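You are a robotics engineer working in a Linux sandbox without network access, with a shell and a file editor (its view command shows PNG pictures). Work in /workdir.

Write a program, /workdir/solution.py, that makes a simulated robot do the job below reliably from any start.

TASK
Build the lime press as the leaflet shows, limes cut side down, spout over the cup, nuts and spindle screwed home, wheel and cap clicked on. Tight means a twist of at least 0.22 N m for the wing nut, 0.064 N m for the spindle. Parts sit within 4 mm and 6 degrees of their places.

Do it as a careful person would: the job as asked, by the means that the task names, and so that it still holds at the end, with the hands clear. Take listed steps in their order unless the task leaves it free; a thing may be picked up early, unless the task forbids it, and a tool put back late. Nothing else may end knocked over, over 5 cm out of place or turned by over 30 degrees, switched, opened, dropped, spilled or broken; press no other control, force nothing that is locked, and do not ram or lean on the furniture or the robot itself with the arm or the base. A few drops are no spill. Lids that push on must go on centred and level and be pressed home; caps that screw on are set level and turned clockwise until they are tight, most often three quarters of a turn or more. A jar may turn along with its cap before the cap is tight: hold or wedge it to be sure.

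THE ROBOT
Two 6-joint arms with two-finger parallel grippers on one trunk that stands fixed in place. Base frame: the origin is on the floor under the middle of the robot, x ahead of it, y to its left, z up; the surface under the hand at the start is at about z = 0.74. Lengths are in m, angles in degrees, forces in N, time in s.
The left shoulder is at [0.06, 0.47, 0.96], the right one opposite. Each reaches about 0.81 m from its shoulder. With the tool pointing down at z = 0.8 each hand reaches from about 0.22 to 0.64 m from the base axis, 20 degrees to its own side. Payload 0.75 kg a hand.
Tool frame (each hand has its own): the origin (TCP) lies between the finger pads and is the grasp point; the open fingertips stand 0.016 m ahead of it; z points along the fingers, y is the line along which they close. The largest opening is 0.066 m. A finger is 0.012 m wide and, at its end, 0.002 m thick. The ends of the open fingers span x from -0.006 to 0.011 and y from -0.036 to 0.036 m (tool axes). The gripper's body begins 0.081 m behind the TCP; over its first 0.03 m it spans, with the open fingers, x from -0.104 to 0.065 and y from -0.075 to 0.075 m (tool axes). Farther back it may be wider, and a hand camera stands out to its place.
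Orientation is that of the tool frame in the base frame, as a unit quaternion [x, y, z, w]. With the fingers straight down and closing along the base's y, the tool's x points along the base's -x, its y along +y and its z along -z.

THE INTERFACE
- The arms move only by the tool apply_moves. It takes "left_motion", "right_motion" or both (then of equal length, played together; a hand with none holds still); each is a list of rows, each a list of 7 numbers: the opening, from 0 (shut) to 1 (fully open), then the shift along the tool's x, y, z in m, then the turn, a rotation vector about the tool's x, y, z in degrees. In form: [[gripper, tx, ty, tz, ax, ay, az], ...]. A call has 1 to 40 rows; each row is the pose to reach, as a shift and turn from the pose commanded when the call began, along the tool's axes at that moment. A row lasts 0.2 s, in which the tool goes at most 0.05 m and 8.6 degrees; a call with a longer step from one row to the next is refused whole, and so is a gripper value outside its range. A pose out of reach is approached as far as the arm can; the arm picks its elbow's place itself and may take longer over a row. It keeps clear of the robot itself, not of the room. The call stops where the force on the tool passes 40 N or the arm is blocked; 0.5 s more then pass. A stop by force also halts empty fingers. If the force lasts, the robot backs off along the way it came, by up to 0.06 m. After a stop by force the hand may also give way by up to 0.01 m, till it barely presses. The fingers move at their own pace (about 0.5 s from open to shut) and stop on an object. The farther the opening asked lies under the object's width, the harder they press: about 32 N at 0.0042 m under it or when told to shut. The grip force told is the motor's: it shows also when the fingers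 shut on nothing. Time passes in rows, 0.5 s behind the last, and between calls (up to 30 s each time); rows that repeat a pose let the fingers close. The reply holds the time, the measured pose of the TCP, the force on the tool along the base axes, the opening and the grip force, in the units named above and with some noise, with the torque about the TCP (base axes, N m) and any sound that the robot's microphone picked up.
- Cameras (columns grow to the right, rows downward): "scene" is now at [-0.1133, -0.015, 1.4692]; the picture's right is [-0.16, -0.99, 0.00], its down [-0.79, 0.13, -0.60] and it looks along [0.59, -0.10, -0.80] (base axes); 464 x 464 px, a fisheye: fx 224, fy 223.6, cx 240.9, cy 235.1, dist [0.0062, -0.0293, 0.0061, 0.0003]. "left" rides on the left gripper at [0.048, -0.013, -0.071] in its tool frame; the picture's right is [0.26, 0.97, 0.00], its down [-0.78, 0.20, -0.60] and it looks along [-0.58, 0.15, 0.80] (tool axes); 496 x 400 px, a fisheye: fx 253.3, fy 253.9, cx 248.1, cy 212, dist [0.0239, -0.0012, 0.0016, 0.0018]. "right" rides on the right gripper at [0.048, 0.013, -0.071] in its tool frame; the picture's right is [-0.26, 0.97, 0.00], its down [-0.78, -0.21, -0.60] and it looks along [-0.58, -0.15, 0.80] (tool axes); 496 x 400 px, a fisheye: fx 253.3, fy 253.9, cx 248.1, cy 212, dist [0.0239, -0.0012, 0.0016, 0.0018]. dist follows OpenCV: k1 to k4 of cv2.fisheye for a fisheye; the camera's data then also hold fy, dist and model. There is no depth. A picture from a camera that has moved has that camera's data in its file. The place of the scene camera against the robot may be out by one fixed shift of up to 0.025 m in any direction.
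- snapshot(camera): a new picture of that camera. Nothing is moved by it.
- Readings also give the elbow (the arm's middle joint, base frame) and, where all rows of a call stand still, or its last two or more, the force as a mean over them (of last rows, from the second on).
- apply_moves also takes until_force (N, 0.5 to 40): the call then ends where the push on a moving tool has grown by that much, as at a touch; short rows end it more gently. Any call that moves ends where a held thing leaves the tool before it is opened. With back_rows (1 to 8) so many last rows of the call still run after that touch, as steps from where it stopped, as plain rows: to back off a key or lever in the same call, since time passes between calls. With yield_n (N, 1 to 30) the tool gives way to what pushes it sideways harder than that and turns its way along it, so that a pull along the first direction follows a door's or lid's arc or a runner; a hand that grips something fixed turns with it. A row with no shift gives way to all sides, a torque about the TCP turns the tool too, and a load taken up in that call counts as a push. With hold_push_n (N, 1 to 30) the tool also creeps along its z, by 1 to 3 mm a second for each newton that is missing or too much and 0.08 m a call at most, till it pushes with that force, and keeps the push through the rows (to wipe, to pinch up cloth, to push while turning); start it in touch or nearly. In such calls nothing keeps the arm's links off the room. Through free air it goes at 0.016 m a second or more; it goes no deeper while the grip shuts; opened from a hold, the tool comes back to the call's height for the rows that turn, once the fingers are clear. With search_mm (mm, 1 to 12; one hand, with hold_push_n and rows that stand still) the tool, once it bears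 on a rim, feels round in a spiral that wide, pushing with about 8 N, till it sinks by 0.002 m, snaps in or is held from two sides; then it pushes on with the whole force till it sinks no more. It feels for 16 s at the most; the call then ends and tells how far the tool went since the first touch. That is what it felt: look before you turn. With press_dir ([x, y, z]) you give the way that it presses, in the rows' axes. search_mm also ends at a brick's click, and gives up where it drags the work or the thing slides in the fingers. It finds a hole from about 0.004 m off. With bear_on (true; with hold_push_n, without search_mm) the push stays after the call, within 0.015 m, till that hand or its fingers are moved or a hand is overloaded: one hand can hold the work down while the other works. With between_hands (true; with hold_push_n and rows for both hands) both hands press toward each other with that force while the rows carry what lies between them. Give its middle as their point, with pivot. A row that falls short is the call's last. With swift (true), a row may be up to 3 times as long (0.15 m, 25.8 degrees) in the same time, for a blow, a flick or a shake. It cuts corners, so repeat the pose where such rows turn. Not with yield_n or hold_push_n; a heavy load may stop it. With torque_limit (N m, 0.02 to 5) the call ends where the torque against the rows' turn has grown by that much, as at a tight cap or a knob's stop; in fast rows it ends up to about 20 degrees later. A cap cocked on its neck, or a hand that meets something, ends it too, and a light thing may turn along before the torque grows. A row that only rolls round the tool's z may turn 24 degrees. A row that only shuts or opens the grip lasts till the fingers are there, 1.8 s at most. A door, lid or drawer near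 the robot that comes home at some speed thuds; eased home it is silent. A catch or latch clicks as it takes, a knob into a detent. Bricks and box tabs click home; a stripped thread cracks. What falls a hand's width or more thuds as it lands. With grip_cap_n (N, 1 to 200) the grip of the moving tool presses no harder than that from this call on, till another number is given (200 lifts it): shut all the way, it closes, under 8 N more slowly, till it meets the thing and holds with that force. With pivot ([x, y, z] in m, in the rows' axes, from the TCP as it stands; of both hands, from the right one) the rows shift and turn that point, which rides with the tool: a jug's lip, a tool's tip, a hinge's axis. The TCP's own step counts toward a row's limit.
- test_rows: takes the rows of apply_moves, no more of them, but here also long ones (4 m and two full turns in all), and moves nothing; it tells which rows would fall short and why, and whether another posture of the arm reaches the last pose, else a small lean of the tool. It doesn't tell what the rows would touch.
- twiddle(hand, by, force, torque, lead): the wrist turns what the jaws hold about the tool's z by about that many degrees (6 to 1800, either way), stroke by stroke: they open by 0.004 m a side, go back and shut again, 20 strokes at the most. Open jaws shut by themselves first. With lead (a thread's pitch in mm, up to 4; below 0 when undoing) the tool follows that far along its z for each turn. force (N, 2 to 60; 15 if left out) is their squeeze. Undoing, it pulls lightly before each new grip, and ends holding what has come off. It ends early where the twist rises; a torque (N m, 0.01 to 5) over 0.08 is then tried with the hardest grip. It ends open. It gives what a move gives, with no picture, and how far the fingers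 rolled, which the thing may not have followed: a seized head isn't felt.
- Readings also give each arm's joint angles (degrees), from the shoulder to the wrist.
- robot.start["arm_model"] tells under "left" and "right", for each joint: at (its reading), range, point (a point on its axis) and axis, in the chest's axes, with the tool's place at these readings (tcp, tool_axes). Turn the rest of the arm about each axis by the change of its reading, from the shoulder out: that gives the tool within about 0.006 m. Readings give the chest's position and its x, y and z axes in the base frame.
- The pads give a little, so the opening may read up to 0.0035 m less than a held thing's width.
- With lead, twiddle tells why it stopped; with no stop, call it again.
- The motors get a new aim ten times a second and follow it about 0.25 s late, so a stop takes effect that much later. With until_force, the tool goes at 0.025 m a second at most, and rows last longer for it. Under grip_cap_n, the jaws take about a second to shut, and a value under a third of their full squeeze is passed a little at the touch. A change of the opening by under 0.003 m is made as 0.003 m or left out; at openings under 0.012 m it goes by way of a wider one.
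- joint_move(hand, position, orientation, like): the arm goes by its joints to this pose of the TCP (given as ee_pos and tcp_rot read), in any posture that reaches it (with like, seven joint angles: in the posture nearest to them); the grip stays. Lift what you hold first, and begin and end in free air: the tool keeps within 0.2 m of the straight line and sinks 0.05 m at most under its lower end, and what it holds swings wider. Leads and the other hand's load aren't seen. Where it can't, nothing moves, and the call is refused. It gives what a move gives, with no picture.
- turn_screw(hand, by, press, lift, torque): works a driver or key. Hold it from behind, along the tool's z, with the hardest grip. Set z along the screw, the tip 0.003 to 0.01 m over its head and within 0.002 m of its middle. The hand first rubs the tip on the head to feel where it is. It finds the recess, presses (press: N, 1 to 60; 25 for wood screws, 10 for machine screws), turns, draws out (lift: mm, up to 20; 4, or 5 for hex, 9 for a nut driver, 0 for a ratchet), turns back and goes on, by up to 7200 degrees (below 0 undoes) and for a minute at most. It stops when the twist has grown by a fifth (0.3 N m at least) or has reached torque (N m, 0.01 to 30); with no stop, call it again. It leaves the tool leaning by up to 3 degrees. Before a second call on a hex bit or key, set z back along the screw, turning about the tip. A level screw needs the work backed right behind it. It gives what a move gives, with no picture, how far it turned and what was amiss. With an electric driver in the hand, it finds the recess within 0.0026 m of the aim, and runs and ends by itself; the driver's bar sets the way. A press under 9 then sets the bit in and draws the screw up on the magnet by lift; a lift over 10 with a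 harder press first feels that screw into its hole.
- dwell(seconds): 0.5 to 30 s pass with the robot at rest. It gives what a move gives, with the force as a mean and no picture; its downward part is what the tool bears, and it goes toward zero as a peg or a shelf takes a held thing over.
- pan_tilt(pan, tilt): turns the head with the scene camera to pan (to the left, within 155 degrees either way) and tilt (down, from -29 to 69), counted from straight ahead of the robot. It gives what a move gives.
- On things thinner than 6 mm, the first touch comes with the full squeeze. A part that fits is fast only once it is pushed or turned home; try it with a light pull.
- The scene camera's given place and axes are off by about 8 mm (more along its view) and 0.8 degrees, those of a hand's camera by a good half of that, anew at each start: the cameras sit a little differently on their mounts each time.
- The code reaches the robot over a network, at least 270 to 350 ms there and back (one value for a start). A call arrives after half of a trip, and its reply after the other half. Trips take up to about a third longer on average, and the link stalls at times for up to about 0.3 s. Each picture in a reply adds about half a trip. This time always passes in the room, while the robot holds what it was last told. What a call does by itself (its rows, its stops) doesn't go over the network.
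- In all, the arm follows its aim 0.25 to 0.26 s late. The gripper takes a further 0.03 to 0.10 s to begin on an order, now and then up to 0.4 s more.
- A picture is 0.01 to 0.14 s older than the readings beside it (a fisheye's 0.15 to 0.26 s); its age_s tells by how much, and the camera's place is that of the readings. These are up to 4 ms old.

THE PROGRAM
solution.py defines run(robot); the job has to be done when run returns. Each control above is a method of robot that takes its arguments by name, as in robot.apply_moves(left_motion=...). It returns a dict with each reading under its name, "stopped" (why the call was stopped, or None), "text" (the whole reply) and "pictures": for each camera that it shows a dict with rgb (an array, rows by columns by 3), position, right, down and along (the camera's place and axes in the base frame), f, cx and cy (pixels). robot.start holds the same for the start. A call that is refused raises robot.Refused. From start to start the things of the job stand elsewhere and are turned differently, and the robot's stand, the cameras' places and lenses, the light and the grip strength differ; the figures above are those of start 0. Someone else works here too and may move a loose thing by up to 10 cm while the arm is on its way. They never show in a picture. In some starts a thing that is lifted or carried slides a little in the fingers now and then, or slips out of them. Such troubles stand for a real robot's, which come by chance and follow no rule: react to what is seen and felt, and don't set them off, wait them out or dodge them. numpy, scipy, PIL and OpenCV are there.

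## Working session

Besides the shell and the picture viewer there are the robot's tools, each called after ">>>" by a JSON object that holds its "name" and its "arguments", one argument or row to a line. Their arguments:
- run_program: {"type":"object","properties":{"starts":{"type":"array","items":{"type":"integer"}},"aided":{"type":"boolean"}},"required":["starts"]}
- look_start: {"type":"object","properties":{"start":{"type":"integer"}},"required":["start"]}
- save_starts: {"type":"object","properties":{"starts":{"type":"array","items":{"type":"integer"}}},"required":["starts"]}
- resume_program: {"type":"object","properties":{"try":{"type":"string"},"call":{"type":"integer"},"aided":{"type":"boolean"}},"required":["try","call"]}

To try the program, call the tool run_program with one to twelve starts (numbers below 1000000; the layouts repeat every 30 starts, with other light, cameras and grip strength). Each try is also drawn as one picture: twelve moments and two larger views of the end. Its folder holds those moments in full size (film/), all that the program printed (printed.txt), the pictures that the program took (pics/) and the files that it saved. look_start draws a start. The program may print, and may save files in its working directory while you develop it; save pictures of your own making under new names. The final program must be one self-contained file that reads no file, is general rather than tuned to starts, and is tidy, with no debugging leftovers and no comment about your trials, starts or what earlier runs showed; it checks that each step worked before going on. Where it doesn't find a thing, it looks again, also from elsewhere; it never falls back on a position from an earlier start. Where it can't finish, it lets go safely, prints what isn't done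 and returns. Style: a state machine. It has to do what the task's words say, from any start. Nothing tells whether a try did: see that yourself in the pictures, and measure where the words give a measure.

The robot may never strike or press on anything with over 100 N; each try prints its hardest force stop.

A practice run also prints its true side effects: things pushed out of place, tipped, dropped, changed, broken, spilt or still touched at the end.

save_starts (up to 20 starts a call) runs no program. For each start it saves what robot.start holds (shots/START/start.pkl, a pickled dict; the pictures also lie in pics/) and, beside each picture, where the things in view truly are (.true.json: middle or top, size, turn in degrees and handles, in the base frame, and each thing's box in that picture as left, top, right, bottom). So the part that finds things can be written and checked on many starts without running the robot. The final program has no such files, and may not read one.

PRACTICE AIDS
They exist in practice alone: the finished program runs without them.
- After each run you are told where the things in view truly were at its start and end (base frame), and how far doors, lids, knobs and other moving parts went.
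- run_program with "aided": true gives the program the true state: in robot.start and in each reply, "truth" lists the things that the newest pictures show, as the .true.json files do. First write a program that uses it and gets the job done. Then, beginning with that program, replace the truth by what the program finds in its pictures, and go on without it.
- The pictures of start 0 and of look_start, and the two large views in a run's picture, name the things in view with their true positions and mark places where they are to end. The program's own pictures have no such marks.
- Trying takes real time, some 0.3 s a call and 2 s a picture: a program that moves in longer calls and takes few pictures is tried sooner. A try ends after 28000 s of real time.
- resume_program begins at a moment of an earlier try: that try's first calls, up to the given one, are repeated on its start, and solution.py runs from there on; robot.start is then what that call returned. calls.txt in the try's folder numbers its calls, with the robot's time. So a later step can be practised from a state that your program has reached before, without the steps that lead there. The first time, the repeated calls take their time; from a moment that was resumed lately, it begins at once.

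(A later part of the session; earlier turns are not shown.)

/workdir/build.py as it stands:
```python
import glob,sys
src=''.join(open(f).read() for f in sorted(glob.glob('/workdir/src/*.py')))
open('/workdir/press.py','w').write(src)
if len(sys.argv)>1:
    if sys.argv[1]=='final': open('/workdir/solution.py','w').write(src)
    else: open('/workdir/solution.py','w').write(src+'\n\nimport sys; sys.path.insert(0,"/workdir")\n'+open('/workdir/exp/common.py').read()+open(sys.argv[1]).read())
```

```bash
cd /workdir && cat src/00_head.py && cat src/80_job.py
```

```text
"""Builds the lime screw press with two arms and their hand cameras."""
import itertools
from collections import Counter
from dataclasses import dataclass, field, replace
from functools import cached_property, lru_cache, partial

import cv2
import numpy as np
from scipy.optimize import linear_sum_assignment
from scipy.spatial.transform import Rotation

MM = 0.001
DEG = np.pi / 180
TABLE = 0.74
X, Y, Z = np.eye(3)


class Failed(Exception):
    """A step did not work out."""


class Blocked(Failed):
    """An arm did not get where it was sent."""

    def __init__(self, arm, why="has met something"):
        super().__init__(f"the {arm.side} hand {why}")
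        self.arm = arm


class Lost(Failed):
    """A thing has to be looked for anew."""

    def __init__(self, thing, why="isn't where it should be"):
        super().__init__(f"the {thing.name} {why}")
        self.thing = thing


# ---------------------------------------------------------------- geometry

def turn(axis, angle):
    """Rotation matrices about an axis; the angle may be an array."""
    angle = np.asarray(angle, float)[..., None, None]
    k = np.cross(np.eye(3), unit(np.asarray(axis, float)))
    return np.eye(3) + np.sin(angle) * k + (1 - np.cos(angle)) * (k @ k)


def pose(place=(0, 0, 0), axes=np.eye(3)):
    place = np.asarray(place, float)
    out = np.zeros(np.broadcast_shapes(place.shape[:-1], axes.shape[:-2]) + (4, 4))
    out[..., :3, :3], out[..., :3, 3], out[..., 3, 3] = axes, place, 1
    return out


def inverse(frame):
    back = np.swapaxes(frame[..., :3, :3], -1, -2)
    return pose(-(back @ frame[..., :3, 3:])[..., 0], back)


def carry(frame, points):
    """Points given in a frame, in the frame's parent."""
    points = np.asarray(points, float)
    moved = np.atleast_2d(points) @ np.swapaxes(frame[..., :3, :3], -1, -2) + frame[..., None, :3, 3]
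    return moved[..., 0, :] if points.ndim == 1 else moved


def shifted(frame, by):
    return pose(frame[..., :3, 3] + by, frame[..., :3, :3])


def twist(step):
    """The pose of a shift and a rotation vector."""
    return pose(step[:3], cv2.Rodrigues(np.array(step[3:], float))[0])


def rotation_vector(axes):
    return Rotation.from_matrix(axes).as_rotvec()


def length(vector):
    return np.linalg.norm(vector, axis=-1)


def unit(vector):
    return vector / (length(vector)[..., None] + 1e-12)


def wrap(angle):
    return (angle + np.pi) % (2 * np.pi) - np.pi


def bearing(vector):
    return np.arctan2(vector[..., 1], vector[..., 0])


def angle_between(a, b):
    return np.arccos(np.clip((unit(a) * unit(b)).sum(-1), -1, 1))


def swing(a, b):
    """The least turn that brings one direction into another."""
    return turn(np.cross(a, b), angle_between(a, b))


def swung(axes, toward):
    """The axes swung so that their z points in a direction."""
    return swing(axes[:, 2], toward) @ axes


def pointing_down(yaw=0.0, lean=0.0, roll=0.0):
    """Tool axes with the fingers down, the tips leaning toward the yaw direction."""
    return turn(Z, yaw) @ turn(Y, -np.asarray(lean)) @ turn(X, roll) @ np.diag([-1.0, 1.0, -1.0])


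def between(start, end, step=0.025, angle=5 * DEG):
    """Poses along the straight way from start (left out) to end."""
    way = end[:3, 3] - start[:3, 3]
    spin = rotation_vector(start[:3, :3].T @ end[:3, :3])
    count = int(np.ceil(max(length(way) / step, length(spin) / angle, 1)))
    share = np.arange(1, count + 1)[:, None] / count
    return pose(start[:3, 3] + share * way, start[:3, :3] @ Rotation.from_rotvec(share * spin).as_matrix())


def robust_fit(misses, start, sigma, scale, rounds=3):
    """Gauss-Newton with Cauchy weights; sigma is each unknown's spread about zero."""
    x = np.array(start, float)
    for _ in range(rounds):
        miss = misses(x)
        slope = np.array([(misses(x + step) - miss) / 1e-3 for step in np.diag(sigma * 1e-3)]).T
        weighted = slope.T / (1 + (miss / scale) ** 2)
        normal = weighted @ slope + np.eye(len(x))
        x -= sigma * np.linalg.solve(normal, weighted @ miss + x / sigma)
    return x


# ---------------------------------------------------------------- the job, as a state machine

SURVEY = [(0.30, 0.40, 0.96, 0, 0, 0), (0.45, 0.43, 0.87, 35, 0, -20), (0.54, 0.40, 0.96, 0, 12, 0),
          (0.42, 0.36, 0.90, -95, 0, 0), (0.47, 0.24, 1.0, -15, 8, 0), (0.36, 0.27, 0.99, -30, -15, 20),
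          (0.30, 0.12, 1.0, -20, 0, 0), (0.36, 0.04, 1.02, -50, 25, 0)]
EVERYTHING = [name for name in KINDS for _ in range(COUNTS.get(name, 1))]
AROUND = np.array([(1, 0, 0), (0, 1, 0), (-0.6, 0, 0), (0, -1, 0)]) * 0.13
HOPS = np.array([(0, 0), (0, 0), (1, 0), (-1, 0), (0, 1), (0, -1), (2, 0), (-2, 0),
                 (1, 1), (-1, -1), (1, -1), (-1, 1)]) * 0.9 * MM
WEIGHTS = {"lime": (0.8, 0.8, 0), "plate": (0.55, 0.55, 1), "pan": (0.6, 0.6, 1)}
MOST_TROUBLES, MOST_TRIES, MOST_NUDGES = 30, 5, 4


class Job(Cell):
    """Each state does one step, checks it and returns the next state."""

    def __init__(self, robot):
        super().__init__(robot)
        self.views, self.leads, self.transfer, self.way = [], [], None, None
        self.lost, self.rejected, self.suspect, self.pan_in_doubt, self.sure = None, None, None, False, SURE
        self.troubles, self.nudges, self.tries, self.mishaps, self.doubts = 0, 0, Counter(), Counter(), []

    def run(self):
        state = self.survey
        while state:
            state = self.step(state)

    def step(self, state):
        try:
            return state()
        except (Failed, self.robot.Refused, ValueError, IndexError) as trouble:
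            print(f"{state.__name__}: {trouble}")
            self.note(trouble, state)
        if self.troubles < MOST_TROUBLES + 4:
            return self.recover
        return self.report if state in (self.abandon, self.finish) else self.abandon

    def note(self, trouble, state):
        """Draws the lessons from a step that failed."""
        self.troubles += 5 if state == self.recover else 1
        self.pan_in_doubt = self.pan_in_doubt or bool(self.transfer and self.transfer.seat)
        if self.transfer:
            self.mishaps[self.transfer.arm, self.transfer.grasp] += 1
        if isinstance(trouble, Lost) and not trouble.thing.seat:
            self.forget(trouble.thing)
        if isinstance(trouble, Blocked):
            trouble.arm.snags.append(trouble.arm.tool)
            self.suspect = np.array([*trouble.arm.tool[:2, 3], TABLE])
        elif state == self.choose:
            self.forget_snags()

    def forget_snags(self):
        for arm in self.arms:
            arm.snags.clear()

    def recover(self):
        """Gets the hands clear after trouble and puts down what is still held."""
        for arm in self.arms:
            if arm.grip == 0 and not self.held:
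                arm.set_opening(arm.opening + 2 * TIGHT_GAP)
            if arm.tool[2, 3] < TABLE + 0.26:
                self.lift(arm, 0.03)
        if not self.held:
            return self.choose
        terrain = self.terrain()
        staging = staging_frames(self.held, self.arms, terrain.maps[0] > 0, self.area)
        self.transfer = plan_put_down(self.transfer, terrain, staging)
        return self.put_down

    def abandon(self):
        """Lowers what is still held until it bears on something and lets go of it there."""
        if self.held:
            self.bear_down(self.transfer.arm, 0.35, step=8 * MM)
            self.let_go(self.transfer.arm, TIGHT_GAP, 0.05)
        return self.finish

    def review(self):
        """Looks whether the loose things round a place where a hand was blocked still lie where they did."""
        spot, self.suspect = self.suspect, None
        near = [thing for thing in self.loose() if length((thing.middle - spot)[:2]) < 0.2]
        views = self.look_at(spot, 0.28) if near else []
        for thing in near if views else []:
            if judge(replace(thing), views, self.besides(thing)) < SURE and self.inspect(thing) < SEEN:
                self.forget(thing)
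        return self.choose

    def loose(self):
        return [thing for thing in self.things if not thing.seat and thing.name not in (*FIXTURES, "base")]

    def forget(self, thing):
        """Notes where to look for a thing that is gone: at its place, around there, and all over the table."""
        self.things.remove(thing)
        if thing.points[:, 2].min() > support_under(thing, self.things) + 0.012:
            thing.kind.reckon_with_falls()
        self.lost, self.rejected, self.sure = thing, None, SURE
        spot = thing.middle - max(self.terrain().gaps(thing.middle), 0) * Z
        self.leads = [[spot, spot], np.array([*spot[:2], TABLE]) + AROUND, self.all_over()]

    def all_over(self):
        (x0, y0), (_, y1) = self.area
        return [np.array([x, y, TABLE]) for y in np.linspace(y0 + 0.05, y1 - 0.1, 6) for x in (x0 + 0.07, x0 + 0.28)]

    def search(self):
        """Takes new pictures of the next places where missing things may be; each time a fainter fit will do."""
        self.views, self.sure = [], max(self.sure - 0.025, DOUBTFUL + 0.01)
        for spot in self.leads.pop(0):
            self.views += self.look_at(spot, 0.22, 1, [view.frame[:3, 2] for view in self.views[-1:]])
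        return self.locate

    def missing(self):
        names = list(EVERYTHING)
        for thing in self.things:
            names.remove(thing.name)
        return names

    def survey(self):
        """Looks the table over with both hand cameras and calibrates the arms by these pictures."""
        for arm in self.arms:
            arm.jump(arm.solve(parking(arm)))
        self.views = []
        for arm in self.arms:
            for x, y, z, yaw, lean, roll in SURVEY:
                if z > 0.98 > arm.tool[2, 3]:
                    self.go(arm, shifted(arm.tool, 0.08 * Z), 0.02, rest=0)
                axes = pointing_down(yaw * arm.sign * DEG, lean * DEG, roll * arm.sign * DEG)
                self.go(arm, pose((x, y * arm.sign, z), axes), 0.03, rest=3)
                self.views.append(arm.look())
            self.go(arm, parking(arm), 0.03)
        calibrate(self.arms, self.views)
        self.area[0, 0] = table_edge(self.views)
        return self.locate

    def locate(self):
        """Finds what is missing in the latest views and takes a close look at what is doubtful."""
        if self.lost and self.views:
            self.find_again(self.lost)
        found = find(self.missing(), self.views, self.things, self.area[0, 0]) if self.views else []
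        first = not self.things
        self.things += found
        if first and found:
            sideways = np.concatenate([thing.points[:, 1] for thing in found])
            self.area = np.array([[self.area[0, 0], sideways.min()], [0.76, sideways.max() + 0.17]])
            self.leads = [self.all_over()]
        for thing in found:
            if thing.score < 0.3 and thing.name not in (*FIXTURES, "base") and self.inspect(thing) < self.sure:
                self.things.remove(thing)
        for thing in self.things:
            if thing.seat and "base" in [thing.name for thing in found]:
                thing.frame = thing.seat.on(self.base)
        return self.choose

    def find_again(self, thing):
        """Looks for a lost thing where it was last and in its seat."""
        self.lost, seat = None, self.next_seat()
        rivals = [((explore if thing.kind.small else judge)(thing, self.views, self.things), thing)]
        if seat and seat.name == thing.name and self.named("base"):
            seated = Thing(thing.name, seat.on(self.base))
            rivals.append((judge(seated, self.views, self.things), seated))
        score, best = max(rivals, key=lambda rival: rival[0])
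        if score > self.sure:
            self.things.append(best)

    def next_seat(self):
        return next((seat for seat in SEATS if not any(thing.seat is seat for thing in self.things)), None)

    def barred(self):
        return any(bar.seat for bar in self.named("crossbar"))

    def choose(self):
        """Decides on the next step."""
        self.transfer = None
        if self.pan_in_doubt and not self.barred():
            for pan in self.named("pan"):
                pan.seat = None
        seat, self.pan_in_doubt = self.next_seat(), False
        if seat is None or self.troubles > MOST_TROUBLES or self.tries[seat] >= MOST_TRIES:
            return self.finish
        for thing in self.named(seat.name) if self.named("base") else []:
            if not thing.seat and (state := self.finish_seating(thing, seat)):
                return state
        if self.suspect is not None:
            return self.review
        if self.leads and set(self.missing()) - set(FIXTURES):
            return self.search
        loose = [thing for thing in self.named(seat.name) if not thing.seat]
        if not loose or not self.named("base"):
            self.tries[seat] += 2
            self.leads = [self.all_over()]
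            return self.search
        if self.nudges and seat.name in ("lime", "sleeve", "spindle"):
            return self.centre
        if seat is SEATS[0] and (state := self.clear_site()):
            return state
        return self.plan(min(loose, key=lambda thing: length(seat.offset(thing, self.base))), seat)

    def clear_site(self):
        """The next step, if one is left, of those that come before building: the base is brought within reach, and
        parts that are in its way, or that the growing press would cut off from the arms, are moved."""
        base, arms = self.base, self.arms
        for thing in self.loose():
            settle(thing, self.things)
        if self.way is None and not np.isfinite(base_awkwardness(base.frame, arms[0])):
            self.way = plan_drag(base, self.things, arms, self.area)
        for thing in self.loose():
            cut_off = self.tries[thing.name] < MOST_TRIES and not can_take(thing, arms, self.in_turn(thing))
            in_the_way = self.way is not None and swept(self.way, thing.points).any()
            if in_the_way or cut_off and can_take(thing, arms, self.terrain(thing)):
                return self.set_aside(thing)
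        return None if self.way is None else self.drag

    def finish_seating(self, thing, seat):
        """The state that goes on with a thing that is already about in its seat, if there is one."""
        offset = seat.offset(thing, self.base)
        if length(offset[:2]) > 5 or thing.frame[2, 2] < 0.96:
            return None
        if thing.name in THREADS and -5 < offset[2] < seat.entry:
            state = self.regrip
        elif abs(offset[2]) < 4 and thing is not self.rejected:
            state = self.check
        elif abs(offset[2]) < 3 and thing.name == "pan" and thing.frame[:3, 0] @ self.base.frame[:3, 0] > 0.5:
            state = self.turn_pan
        else:
            return None
        self.tries[seat] += state != self.check
        self.transfer = Transfer(self.arms[0], thing, seat)
        return state
< truncated lines 361-493 >
...'t gripped")
        self.in_hand = inverse(before) @ thing.frame @ self.transfer.start_turn
        self.in_hand[1, 3] -= carry(self.in_hand, carry(grasp.tool, (PAD_MIDDLE * MM, 0, 0.01)))[1]
        self.held, self.gripped, self.rejected, thing.seat = thing, self.in_hand, None, None

    def let_go(self, arm, gap, rise):
        """Opens the fingers a little and draws the hand straight up."""
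        thing, self.held = self.held, None
        thing.frame = arm.tool @ self.in_hand
        arm.set_opening(min(max(arm.opening, self.transfer.grasp.width) + 2 * gap, FULL_OPENING))
        self.go(arm, shifted(arm.tool, rise * Z), 0.01, rest=3)

    def resting_place(self):
        """The frame that the held thing is set down in: as planned or, where it has turned so far in the fingers
        that the arm can't make up for it, as it hangs."""
        arm, kind, slip = self.transfer.arm, self.held.kind, self.transfer.grasp.tool @ self.in_hand
        goal = self.transfer.goal @ pose(axes=turn(Z, rotation_vector(slip[:3, :3])[2]))
        if attainable(arm, goal @ inverse(self.in_hand), self.terrain()):
            return goal
        return kind.resting((self.transfer.goal @ slip)[:3, :3], carry(goal, kind.middle))

    def put_down(self):
        """Sets the held thing on a free place of the table."""
        arm, thing = self.transfer.arm, self.held
        self.travel(arm, shifted(self.resting_place() @ inverse(self.in_hand), 0.025 * Z))
        self.look_past_held(arm)
        goal = self.resting_place()
        tool = goal @ inverse(self.in_hand)
        self.ease(arm, tool, [6], 3 * MM, 0.005)
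        self.touch(arm, shifted(tool, (1.5 if rocks(thing) else -1.5) * MM * Z))
        self.let_go(arm, TIGHT_GAP, 0.04)
        thing.frame = goal
        if refit(thing, [arm.look()], self.things, freedom(5, 2, 2, 12), resting=True) < SEEN:
            raise Lost(thing)
        return self.choose

    def aim_at_seat(self, views, spread):
        """The frame that the held thing is to get, by fresh fits of the press and of the part it goes into."""
        seat = self.transfer.seat
        self.track_press(views, spread)
        goal = seat.on(self.base) @ self.transfer.end_turn
        for guide in self.named(seat.guide):
            home, top = guide.seat.on(self.base), guide.kind.corners[:, 2].max() * Z
            start = guide.frame = pose(carry(guide.frame, top), swung(guide.frame[:3, :3], home[:3, 2])) @ pose(-top)
            if refit(guide, views, self.besides(self.held), freedom(1.5, 0.7, 0.3, 0.3)) < SURE:
                guide.frame = start
            goal[:2, 3] += (carry(guide.frame, top) - carry(home, top))[:2]
        return goal

    def insert(self):
        """Brings the held thing over its seat, lines it up by sight and lowers it in."""
        arm, thing, seat = self.transfer.arm, self.held, self.transfer.seat

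        def tool(height, shift=np.zeros(3)):
            return goal @ pose(height * MM * Z) @ inverse(self.in_hand) @ pose(shift)

        self.tries[seat] += 1
        goal = seat.on(self.base) @ self.transfer.end_turn
        self.travel(arm, self.beside(arm, tool(seat.entry + 10), 0.018))
        views = [self.look_past_held(arm)]
        goal = self.aim_at_seat(views, freedom(8, 4, 0.7, 2))
        probe = max(seat.release, seat.entry - 5)
        inside = seat.release + 2 if thing.name in THREADS else (seat.entry + probe) / 2
        for count, hop in enumerate(HOPS):
            shift = np.array([*hop, 0])
            self.go(arm, tool(seat.entry + 9), 0.008, rest=3, level_first=count == 0)
            views = [views[0], self.look_past_held(arm)]
            goal = self.aim_at_seat(views, freedom(1.5, 1.5, 0.4, 0.5))
            self.ease(arm, tool(seat.entry, shift), (5.5, 2.5), seat.play * 0.55 * MM)
            home = tool(seat.release - 1, shift)
            self.touch(arm, tool(probe - 1, shift))
            if thing.name in THREADS:
                self.bear_down(arm, probe * MM)
            if self.height_over(goal, arm) < inside * MM or arm.snapped:
                break
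        else:
            raise Failed(f"the {thing.name} doesn't go in")
        if thing.name in THREADS:
            askew = self.in_hand @ GRASPS[thing.name][0].tool
            in_line = length(askew[:3, 3]) < 3.5 * MM and angle_between(askew[:3, 2], Z) < 6 * DEG
            return self.screw if in_line else self.regrip
        if probe > seat.release:
            self.work_down(arm, home)
        if thing.name in PUSH_FITS:
            return self.click
        self.let_go(arm, RELEASE_GAP if thing.name == "lime" else TIGHT_GAP, (seat.entry - seat.release + 25) * MM)
        return self.check

    def height_over(self, goal, arm):
        """How high the held thing is over a frame, counting what it has given way in the fingers on the way down."""
        thing, was, score = self.held, self.in_hand, self.held.score
        self.look_past_held(arm)
        if thing.score < min(0.55 * score, SEEN):
            raise Failed(f"the {thing.name} has shifted in the fingers")
        feet = thing.kind.corners[thing.kind.corners[:, 2] < 1.5 * MM]
        before, after = inverse(goal) @ arm.tool @ np.array([was, self.in_hand])
        return before[2, 3] + max((carry(after, feet) - carry(before, feet))[:, 2].max() - 1 * MM, 0)

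    def turn_pan(self):
        """Takes the seated pan by its spout and swings that over the cup."""
        arm, pan, seat = self.transfer.arm, self.transfer.thing, self.transfer.seat
        costs, _ = grasp_costs(arm, "spout", slide(pan.frame, seat.on(self.base), 3), self.terrain(pan))
        self.transfer.grasp = GRASPS["spout"][costs.max(0).argmin()]
        self.grip()
        self.held, goal = None, pose(pan.frame[:3, 3], self.base.frame[:3, :3])
        self.move(arm, arm.solve(slide(pan.frame, goal, 15) @ inverse(self.in_hand)), rest=2, free=False)
        self.held = pan
        self.let_go(arm, TIGHT_GAP, 0.05)
        return self.check

    def centre(self):
        """Looks whether the ring or the topmost part in it, which lie loose, has crept off the press's axis. Under
        the crossbar only the ring can be reached, and it takes the plate along."""
        arm, self.nudges = self.arms[0], self.nudges - 1
        views = self.look_at(carry(self.base.frame, 0.12 * Z), 0.16)
        self.track_press(views, freedom(3, 2, 0.5, 1))
        stack, ways = [thing for name in NUDGES for thing in self.named(name) if thing.seat], {}
        for thing in stack[0], stack[-1]:
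            before = thing.frame
            if refit(thing, views, self.things, freedom(4, 1, 0.5, 0.3), resting=True) < SURE:
                thing.frame = before
            ways[thing] = (thing.seat.on(self.base) - thing.frame)[:3, 3] * [1, 1, 0]
        least = 1.6 * MM
        if self.barred() and length(ways.popitem()[1]) > 2.6 * MM:
            least = 1 * MM
        for thing, way in ways.items():
            hold, goal = NUDGES[thing.name], shifted(thing.frame, way)
            costs, turns = grasp_costs(arm, hold, goal[None], self.terrain(thing), FINGER_GAP, along=unit(way))
            best = costs[0].argmin()
            if length(way) > least and np.isfinite(costs[0, best]):
                self.transfer = Transfer(arm, thing, thing.seat, GRASPS[hold][best], symmetries(hold)[turns[0, best]])
                return self.nudge
        self.nudges = 0
        return self.choose

    def nudge(self):
        """Pushes a loose part onto the axis by closing the fingers, without a squeeze, where it should be."""
        arm, thing, seat, grasp = self.transfer.arm, self.transfer.thing, self.transfer.seat, self.transfer.grasp
        tool = self.approach((seat.on(self.base) - thing.frame)[:3, 3] * [1, 1, 0])
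        self.ease(arm, tool, [0], 0.7 * MM)
        for gap in (0.5 * MM, FINGER_GAP):
            arm.set_opening(opening_for(grasp, gap))
        self.lift(arm, 0.025)
        thing.frame[:2, 3] = seat.on(self.base)[:2, 3]
        return self.choose

    def click(self):
        """Pushes the held wheel or cap onto the spindle's pin until it snaps on."""
        arm, thing, seat = self.transfer.arm, self.held, self.transfer.seat
        self.bear_down(arm, 5 * MM, PUSH_FITS[thing.name], 3 * MM)
        arm.relax()
        if not arm.snapped:
            thing.frame = seat.on(self.base) @ pose(2 * MM * Z)
            score = refit(thing, [arm.look()], self.things, freedom(2, 4, 3, 1))
            if score < SURE or seat.offset(thing, self.base)[2] > 5:
                raise Failed(f"the {thing.name} doesn't go on")
            self.in_hand = inverse(arm.tool) @ thing.frame
        self.let_go(arm, TIGHT_GAP, 0.035)
        return self.check if arm.snapped else self.press

    def press(self):
        """Presses with the fingertips on a wheel or cap that the grip was too weak to push home."""
        arm, thing = self.transfer.arm, self.transfer.thing
        refit(thing, [arm.look()], self.things, freedom(2, 4, 2, 1))
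        top = np.array([*thing.middle[:2], thing.points[:, 2].max()])
        tool = pose(top, swung(arm.tool[:3, :3], -Z)) @ pose(np.array([-PAD_MIDDLE, 0, -FINGER_END]) * MM)
        arm.set_opening(13 * MM if thing.name == "wheel" else 0)
        self.ease(arm, tool, (14, 3), 0.7 * MM)
        self.bear_down(arm, 0.012, 34, 3 * MM)
        arm.relax()
        self.go(arm, shifted(arm.tool, 0.025 * Z))
        return self.check

    def regrip(self):
        """Takes hold, along its axis, of a part that stands in its thread."""
        arm, thing, seat = self.transfer.arm, self.transfer.thing, self.transfer.seat
        if self.held:
            self.let_go(arm, FINGER_GAP, 0.045)
        grasp, turns = GRASPS[thing.name][0], symmetries(thing.name)
        thing.frame[:3, :3] = swung(thing.frame[:3, :3], Z)
        rolls = arm.solve(thing.frame @ turns @ grasp.tool)[:, 5]
        self.transfer = Transfer(arm, thing, seat, grasp, turns[np.abs(rolls + 80 * DEG).argmin()])
        self.grip()
        return self.screw

    def screw(self):
        """Turns a nut or the spindle down its thread, stroke by stroke, until the twist tells that it is tight."""
        arm, thing, grasp = self.transfer.arm, self.transfer.thing, self.transfer.grasp
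        thread, self.held, twists = THREADS[thing.name], None, 0
        for count in range(thread.strokes):
            resisted = self.stroke(max(thread.sweep / 2 - arm.wanted[5], 0), 14 * DEG, thread.tight)
            if not grasp.holds(arm, 4 * MM):
                raise Lost(thing, "isn't gripped")
            if count == 0:
                thing.frame = arm.tool @ self.in_hand
            arm.grip = thread.opening / FULL_OPENING
            arm.roll(-np.pi * (arm.wanted[5] > 60 * DEG) if resisted else -thread.sweep, 23 * DEG)
            if resisted or count % 3 == 0:
                self.follow_thread(arm, thing, grasp)
            if resisted and self.stroke(70 * DEG, 2 * DEG, 1.5 * thread.tight):
                twists += 1
                if grasp.holds(arm, 1.4 * MM * twists):
                    arm.set_opening(thread.opening)
                    self.lift(arm, 0.03, rest=3)
                    return self.check
        raise Failed(f"the {thing.name} doesn't get tight")

    def stroke(self, angle, step, torque):
        """Shuts the fingers and turns a threaded part; tells whether the twist has grown by a torque."""
        arm, thing = self.transfer.arm, self.transfer.thing
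        lead, start, arm.grip = THREADS[thing.name].pitch / (2 * np.pi), arm.motor[5], 0
        stopped = arm.roll(angle, step, lead * angle, torque_limit=torque)
        turned = arm.motor[5] - start
        thing.frame = thing.frame @ pose(-lead * turned * Z, turn(Z, -turned))
        return bool(stopped)

    def follow_thread(self, arm, thing, grasp):
        """Looks how far a threaded part has got and sets the open fingers about it anew."""
        self.regain_aim(arm)
        views = [arm.look()]
        self.track_press(views, freedom(2, 1.5, 0.4, 0.5))
        thing.frame[:2, 3] = self.transfer.seat.on(self.base)[:2, 3]
        reckoned = thing.frame
        if refit(thing, views, self.things, freedom(1, 2, 0.5, 12), freedom(1, 6, 0.5, 20), resting=True) < SEEN:
            thing.frame = reckoned
        tools = thing.frame @ symmetries(thing.name) @ grasp.tool
        tool = tools[(tools[:, :3, 0] @ arm.tool[:3, 0]).argmax()]
        for _ in range(3):
            self.go(arm, pose(tool[:3, 3], swung(tool[:3, :3], -Z)), 0.002, rest=1)
            if length((arm.tool - tool)[:3, 3]) < 1.6 * MM:
                break
        arm.relax()

    def check(self):
        """Looks whether the thing sits in its seat."""
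        arm, thing, seat = self.transfer.arm, self.transfer.thing, self.transfer.seat
        if thing.name == "pan":
            views = self.sight_spout(thing)
        elif self.transfer.grasp is None:
            views = self.look_at(thing.middle, 0.16)
        else:
            arm.set_opening(FULL_OPENING)
            views = [arm.look()]
            self.travel(arm, self.beside(arm, arm.tool, 0.005))
            views.append(arm.look())
        self.track_press(views, freedom(3, 2, 0.5, 1))
        goal = seat.on(self.base) @ self.transfer.end_turn
        if thing.name in THREADS:
            goal[:3, :3] = swung(thing.frame[:3, :3], goal[:3, 2])
        spin, lift = 13 if thing.name == "nut" else 1, 1.2 if thing.name == "lime" else 6
        spreads = freedom(2, 1.2, 0.7, spin), freedom(5, lift, 6, 3)
        start = thing.frame = thing.frame if thing.name == "pan" else goal
        if refit(thing, views, self.things, *spreads, resting=True) < SEEN:
            thing.frame = start
            if refit(thing, self.look_at(thing.middle, 0.16), self.things, *spreads, resting=True) < SEEN:
                raise Lost(thing)
        off = inverse(goal) @ thing.frame
        miss = length(off[:3, 3] * WEIGHTS.get(thing.name, 1)) / (3 * MM)
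        miss = max(miss, length(rotation_vector(off[:3, :3]) * [1, 1, thing.name != "nut"]) / (4 * DEG))
        if thing.name in PUSH_FITS:
            miss = 0 if arm.snapped else max(miss, 1)
        if miss < 1 or miss < 2 and self.tries[seat] > 2:
            thing.seat, self.pan_in_doubt = seat, thing.name in ("sieve", "plate")
            self.forget_snags()
            self.nudges = MOST_NUDGES if thing.name in ("sieve", "plate", "nut") else self.nudges
            self.doubts += [f"the {thing.name} may not be quite home"] * bool(miss >= 1)
        else:
            self.rejected = thing
        return self.choose

    def finish(self):
        for arm in self.arms:
            self.park(arm)
        return self.report

    def report(self):
        undone = [seat.name for seat in SEATS if not any(thing.seat is seat for thing in self.things)]
        print(*([f"not done: {', '.join(undone)}"] if undone else ["the press is built"]), *self.doubts, sep="; ")


def run(robot):
    Job(robot).run()
```

```bash
cd /workdir && python3 build.py final && cmp solution.py press.py && wc solution.py && grep -n "open(\|/workdir\|pickle\|truth\|TODO\|debug" solution.py; grep -n "print(" solution.py; python3 -m pyflakes solution.py 2>&1 | head; mkdir -p tmp/src_049 && cp src/* tmp/src_049/ && cp solution.py tmp/solution_049.py
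```

```text
  2666  16692 136372 solution.py
2058:            print(f"{state.__name__}: {trouble}")
2662:        print(*([f"not done: {', '.join(undone)}"] if undone else ["the press is built"]), *self.doubts, sep="; ")
python3.13: No module named pyflakes
```

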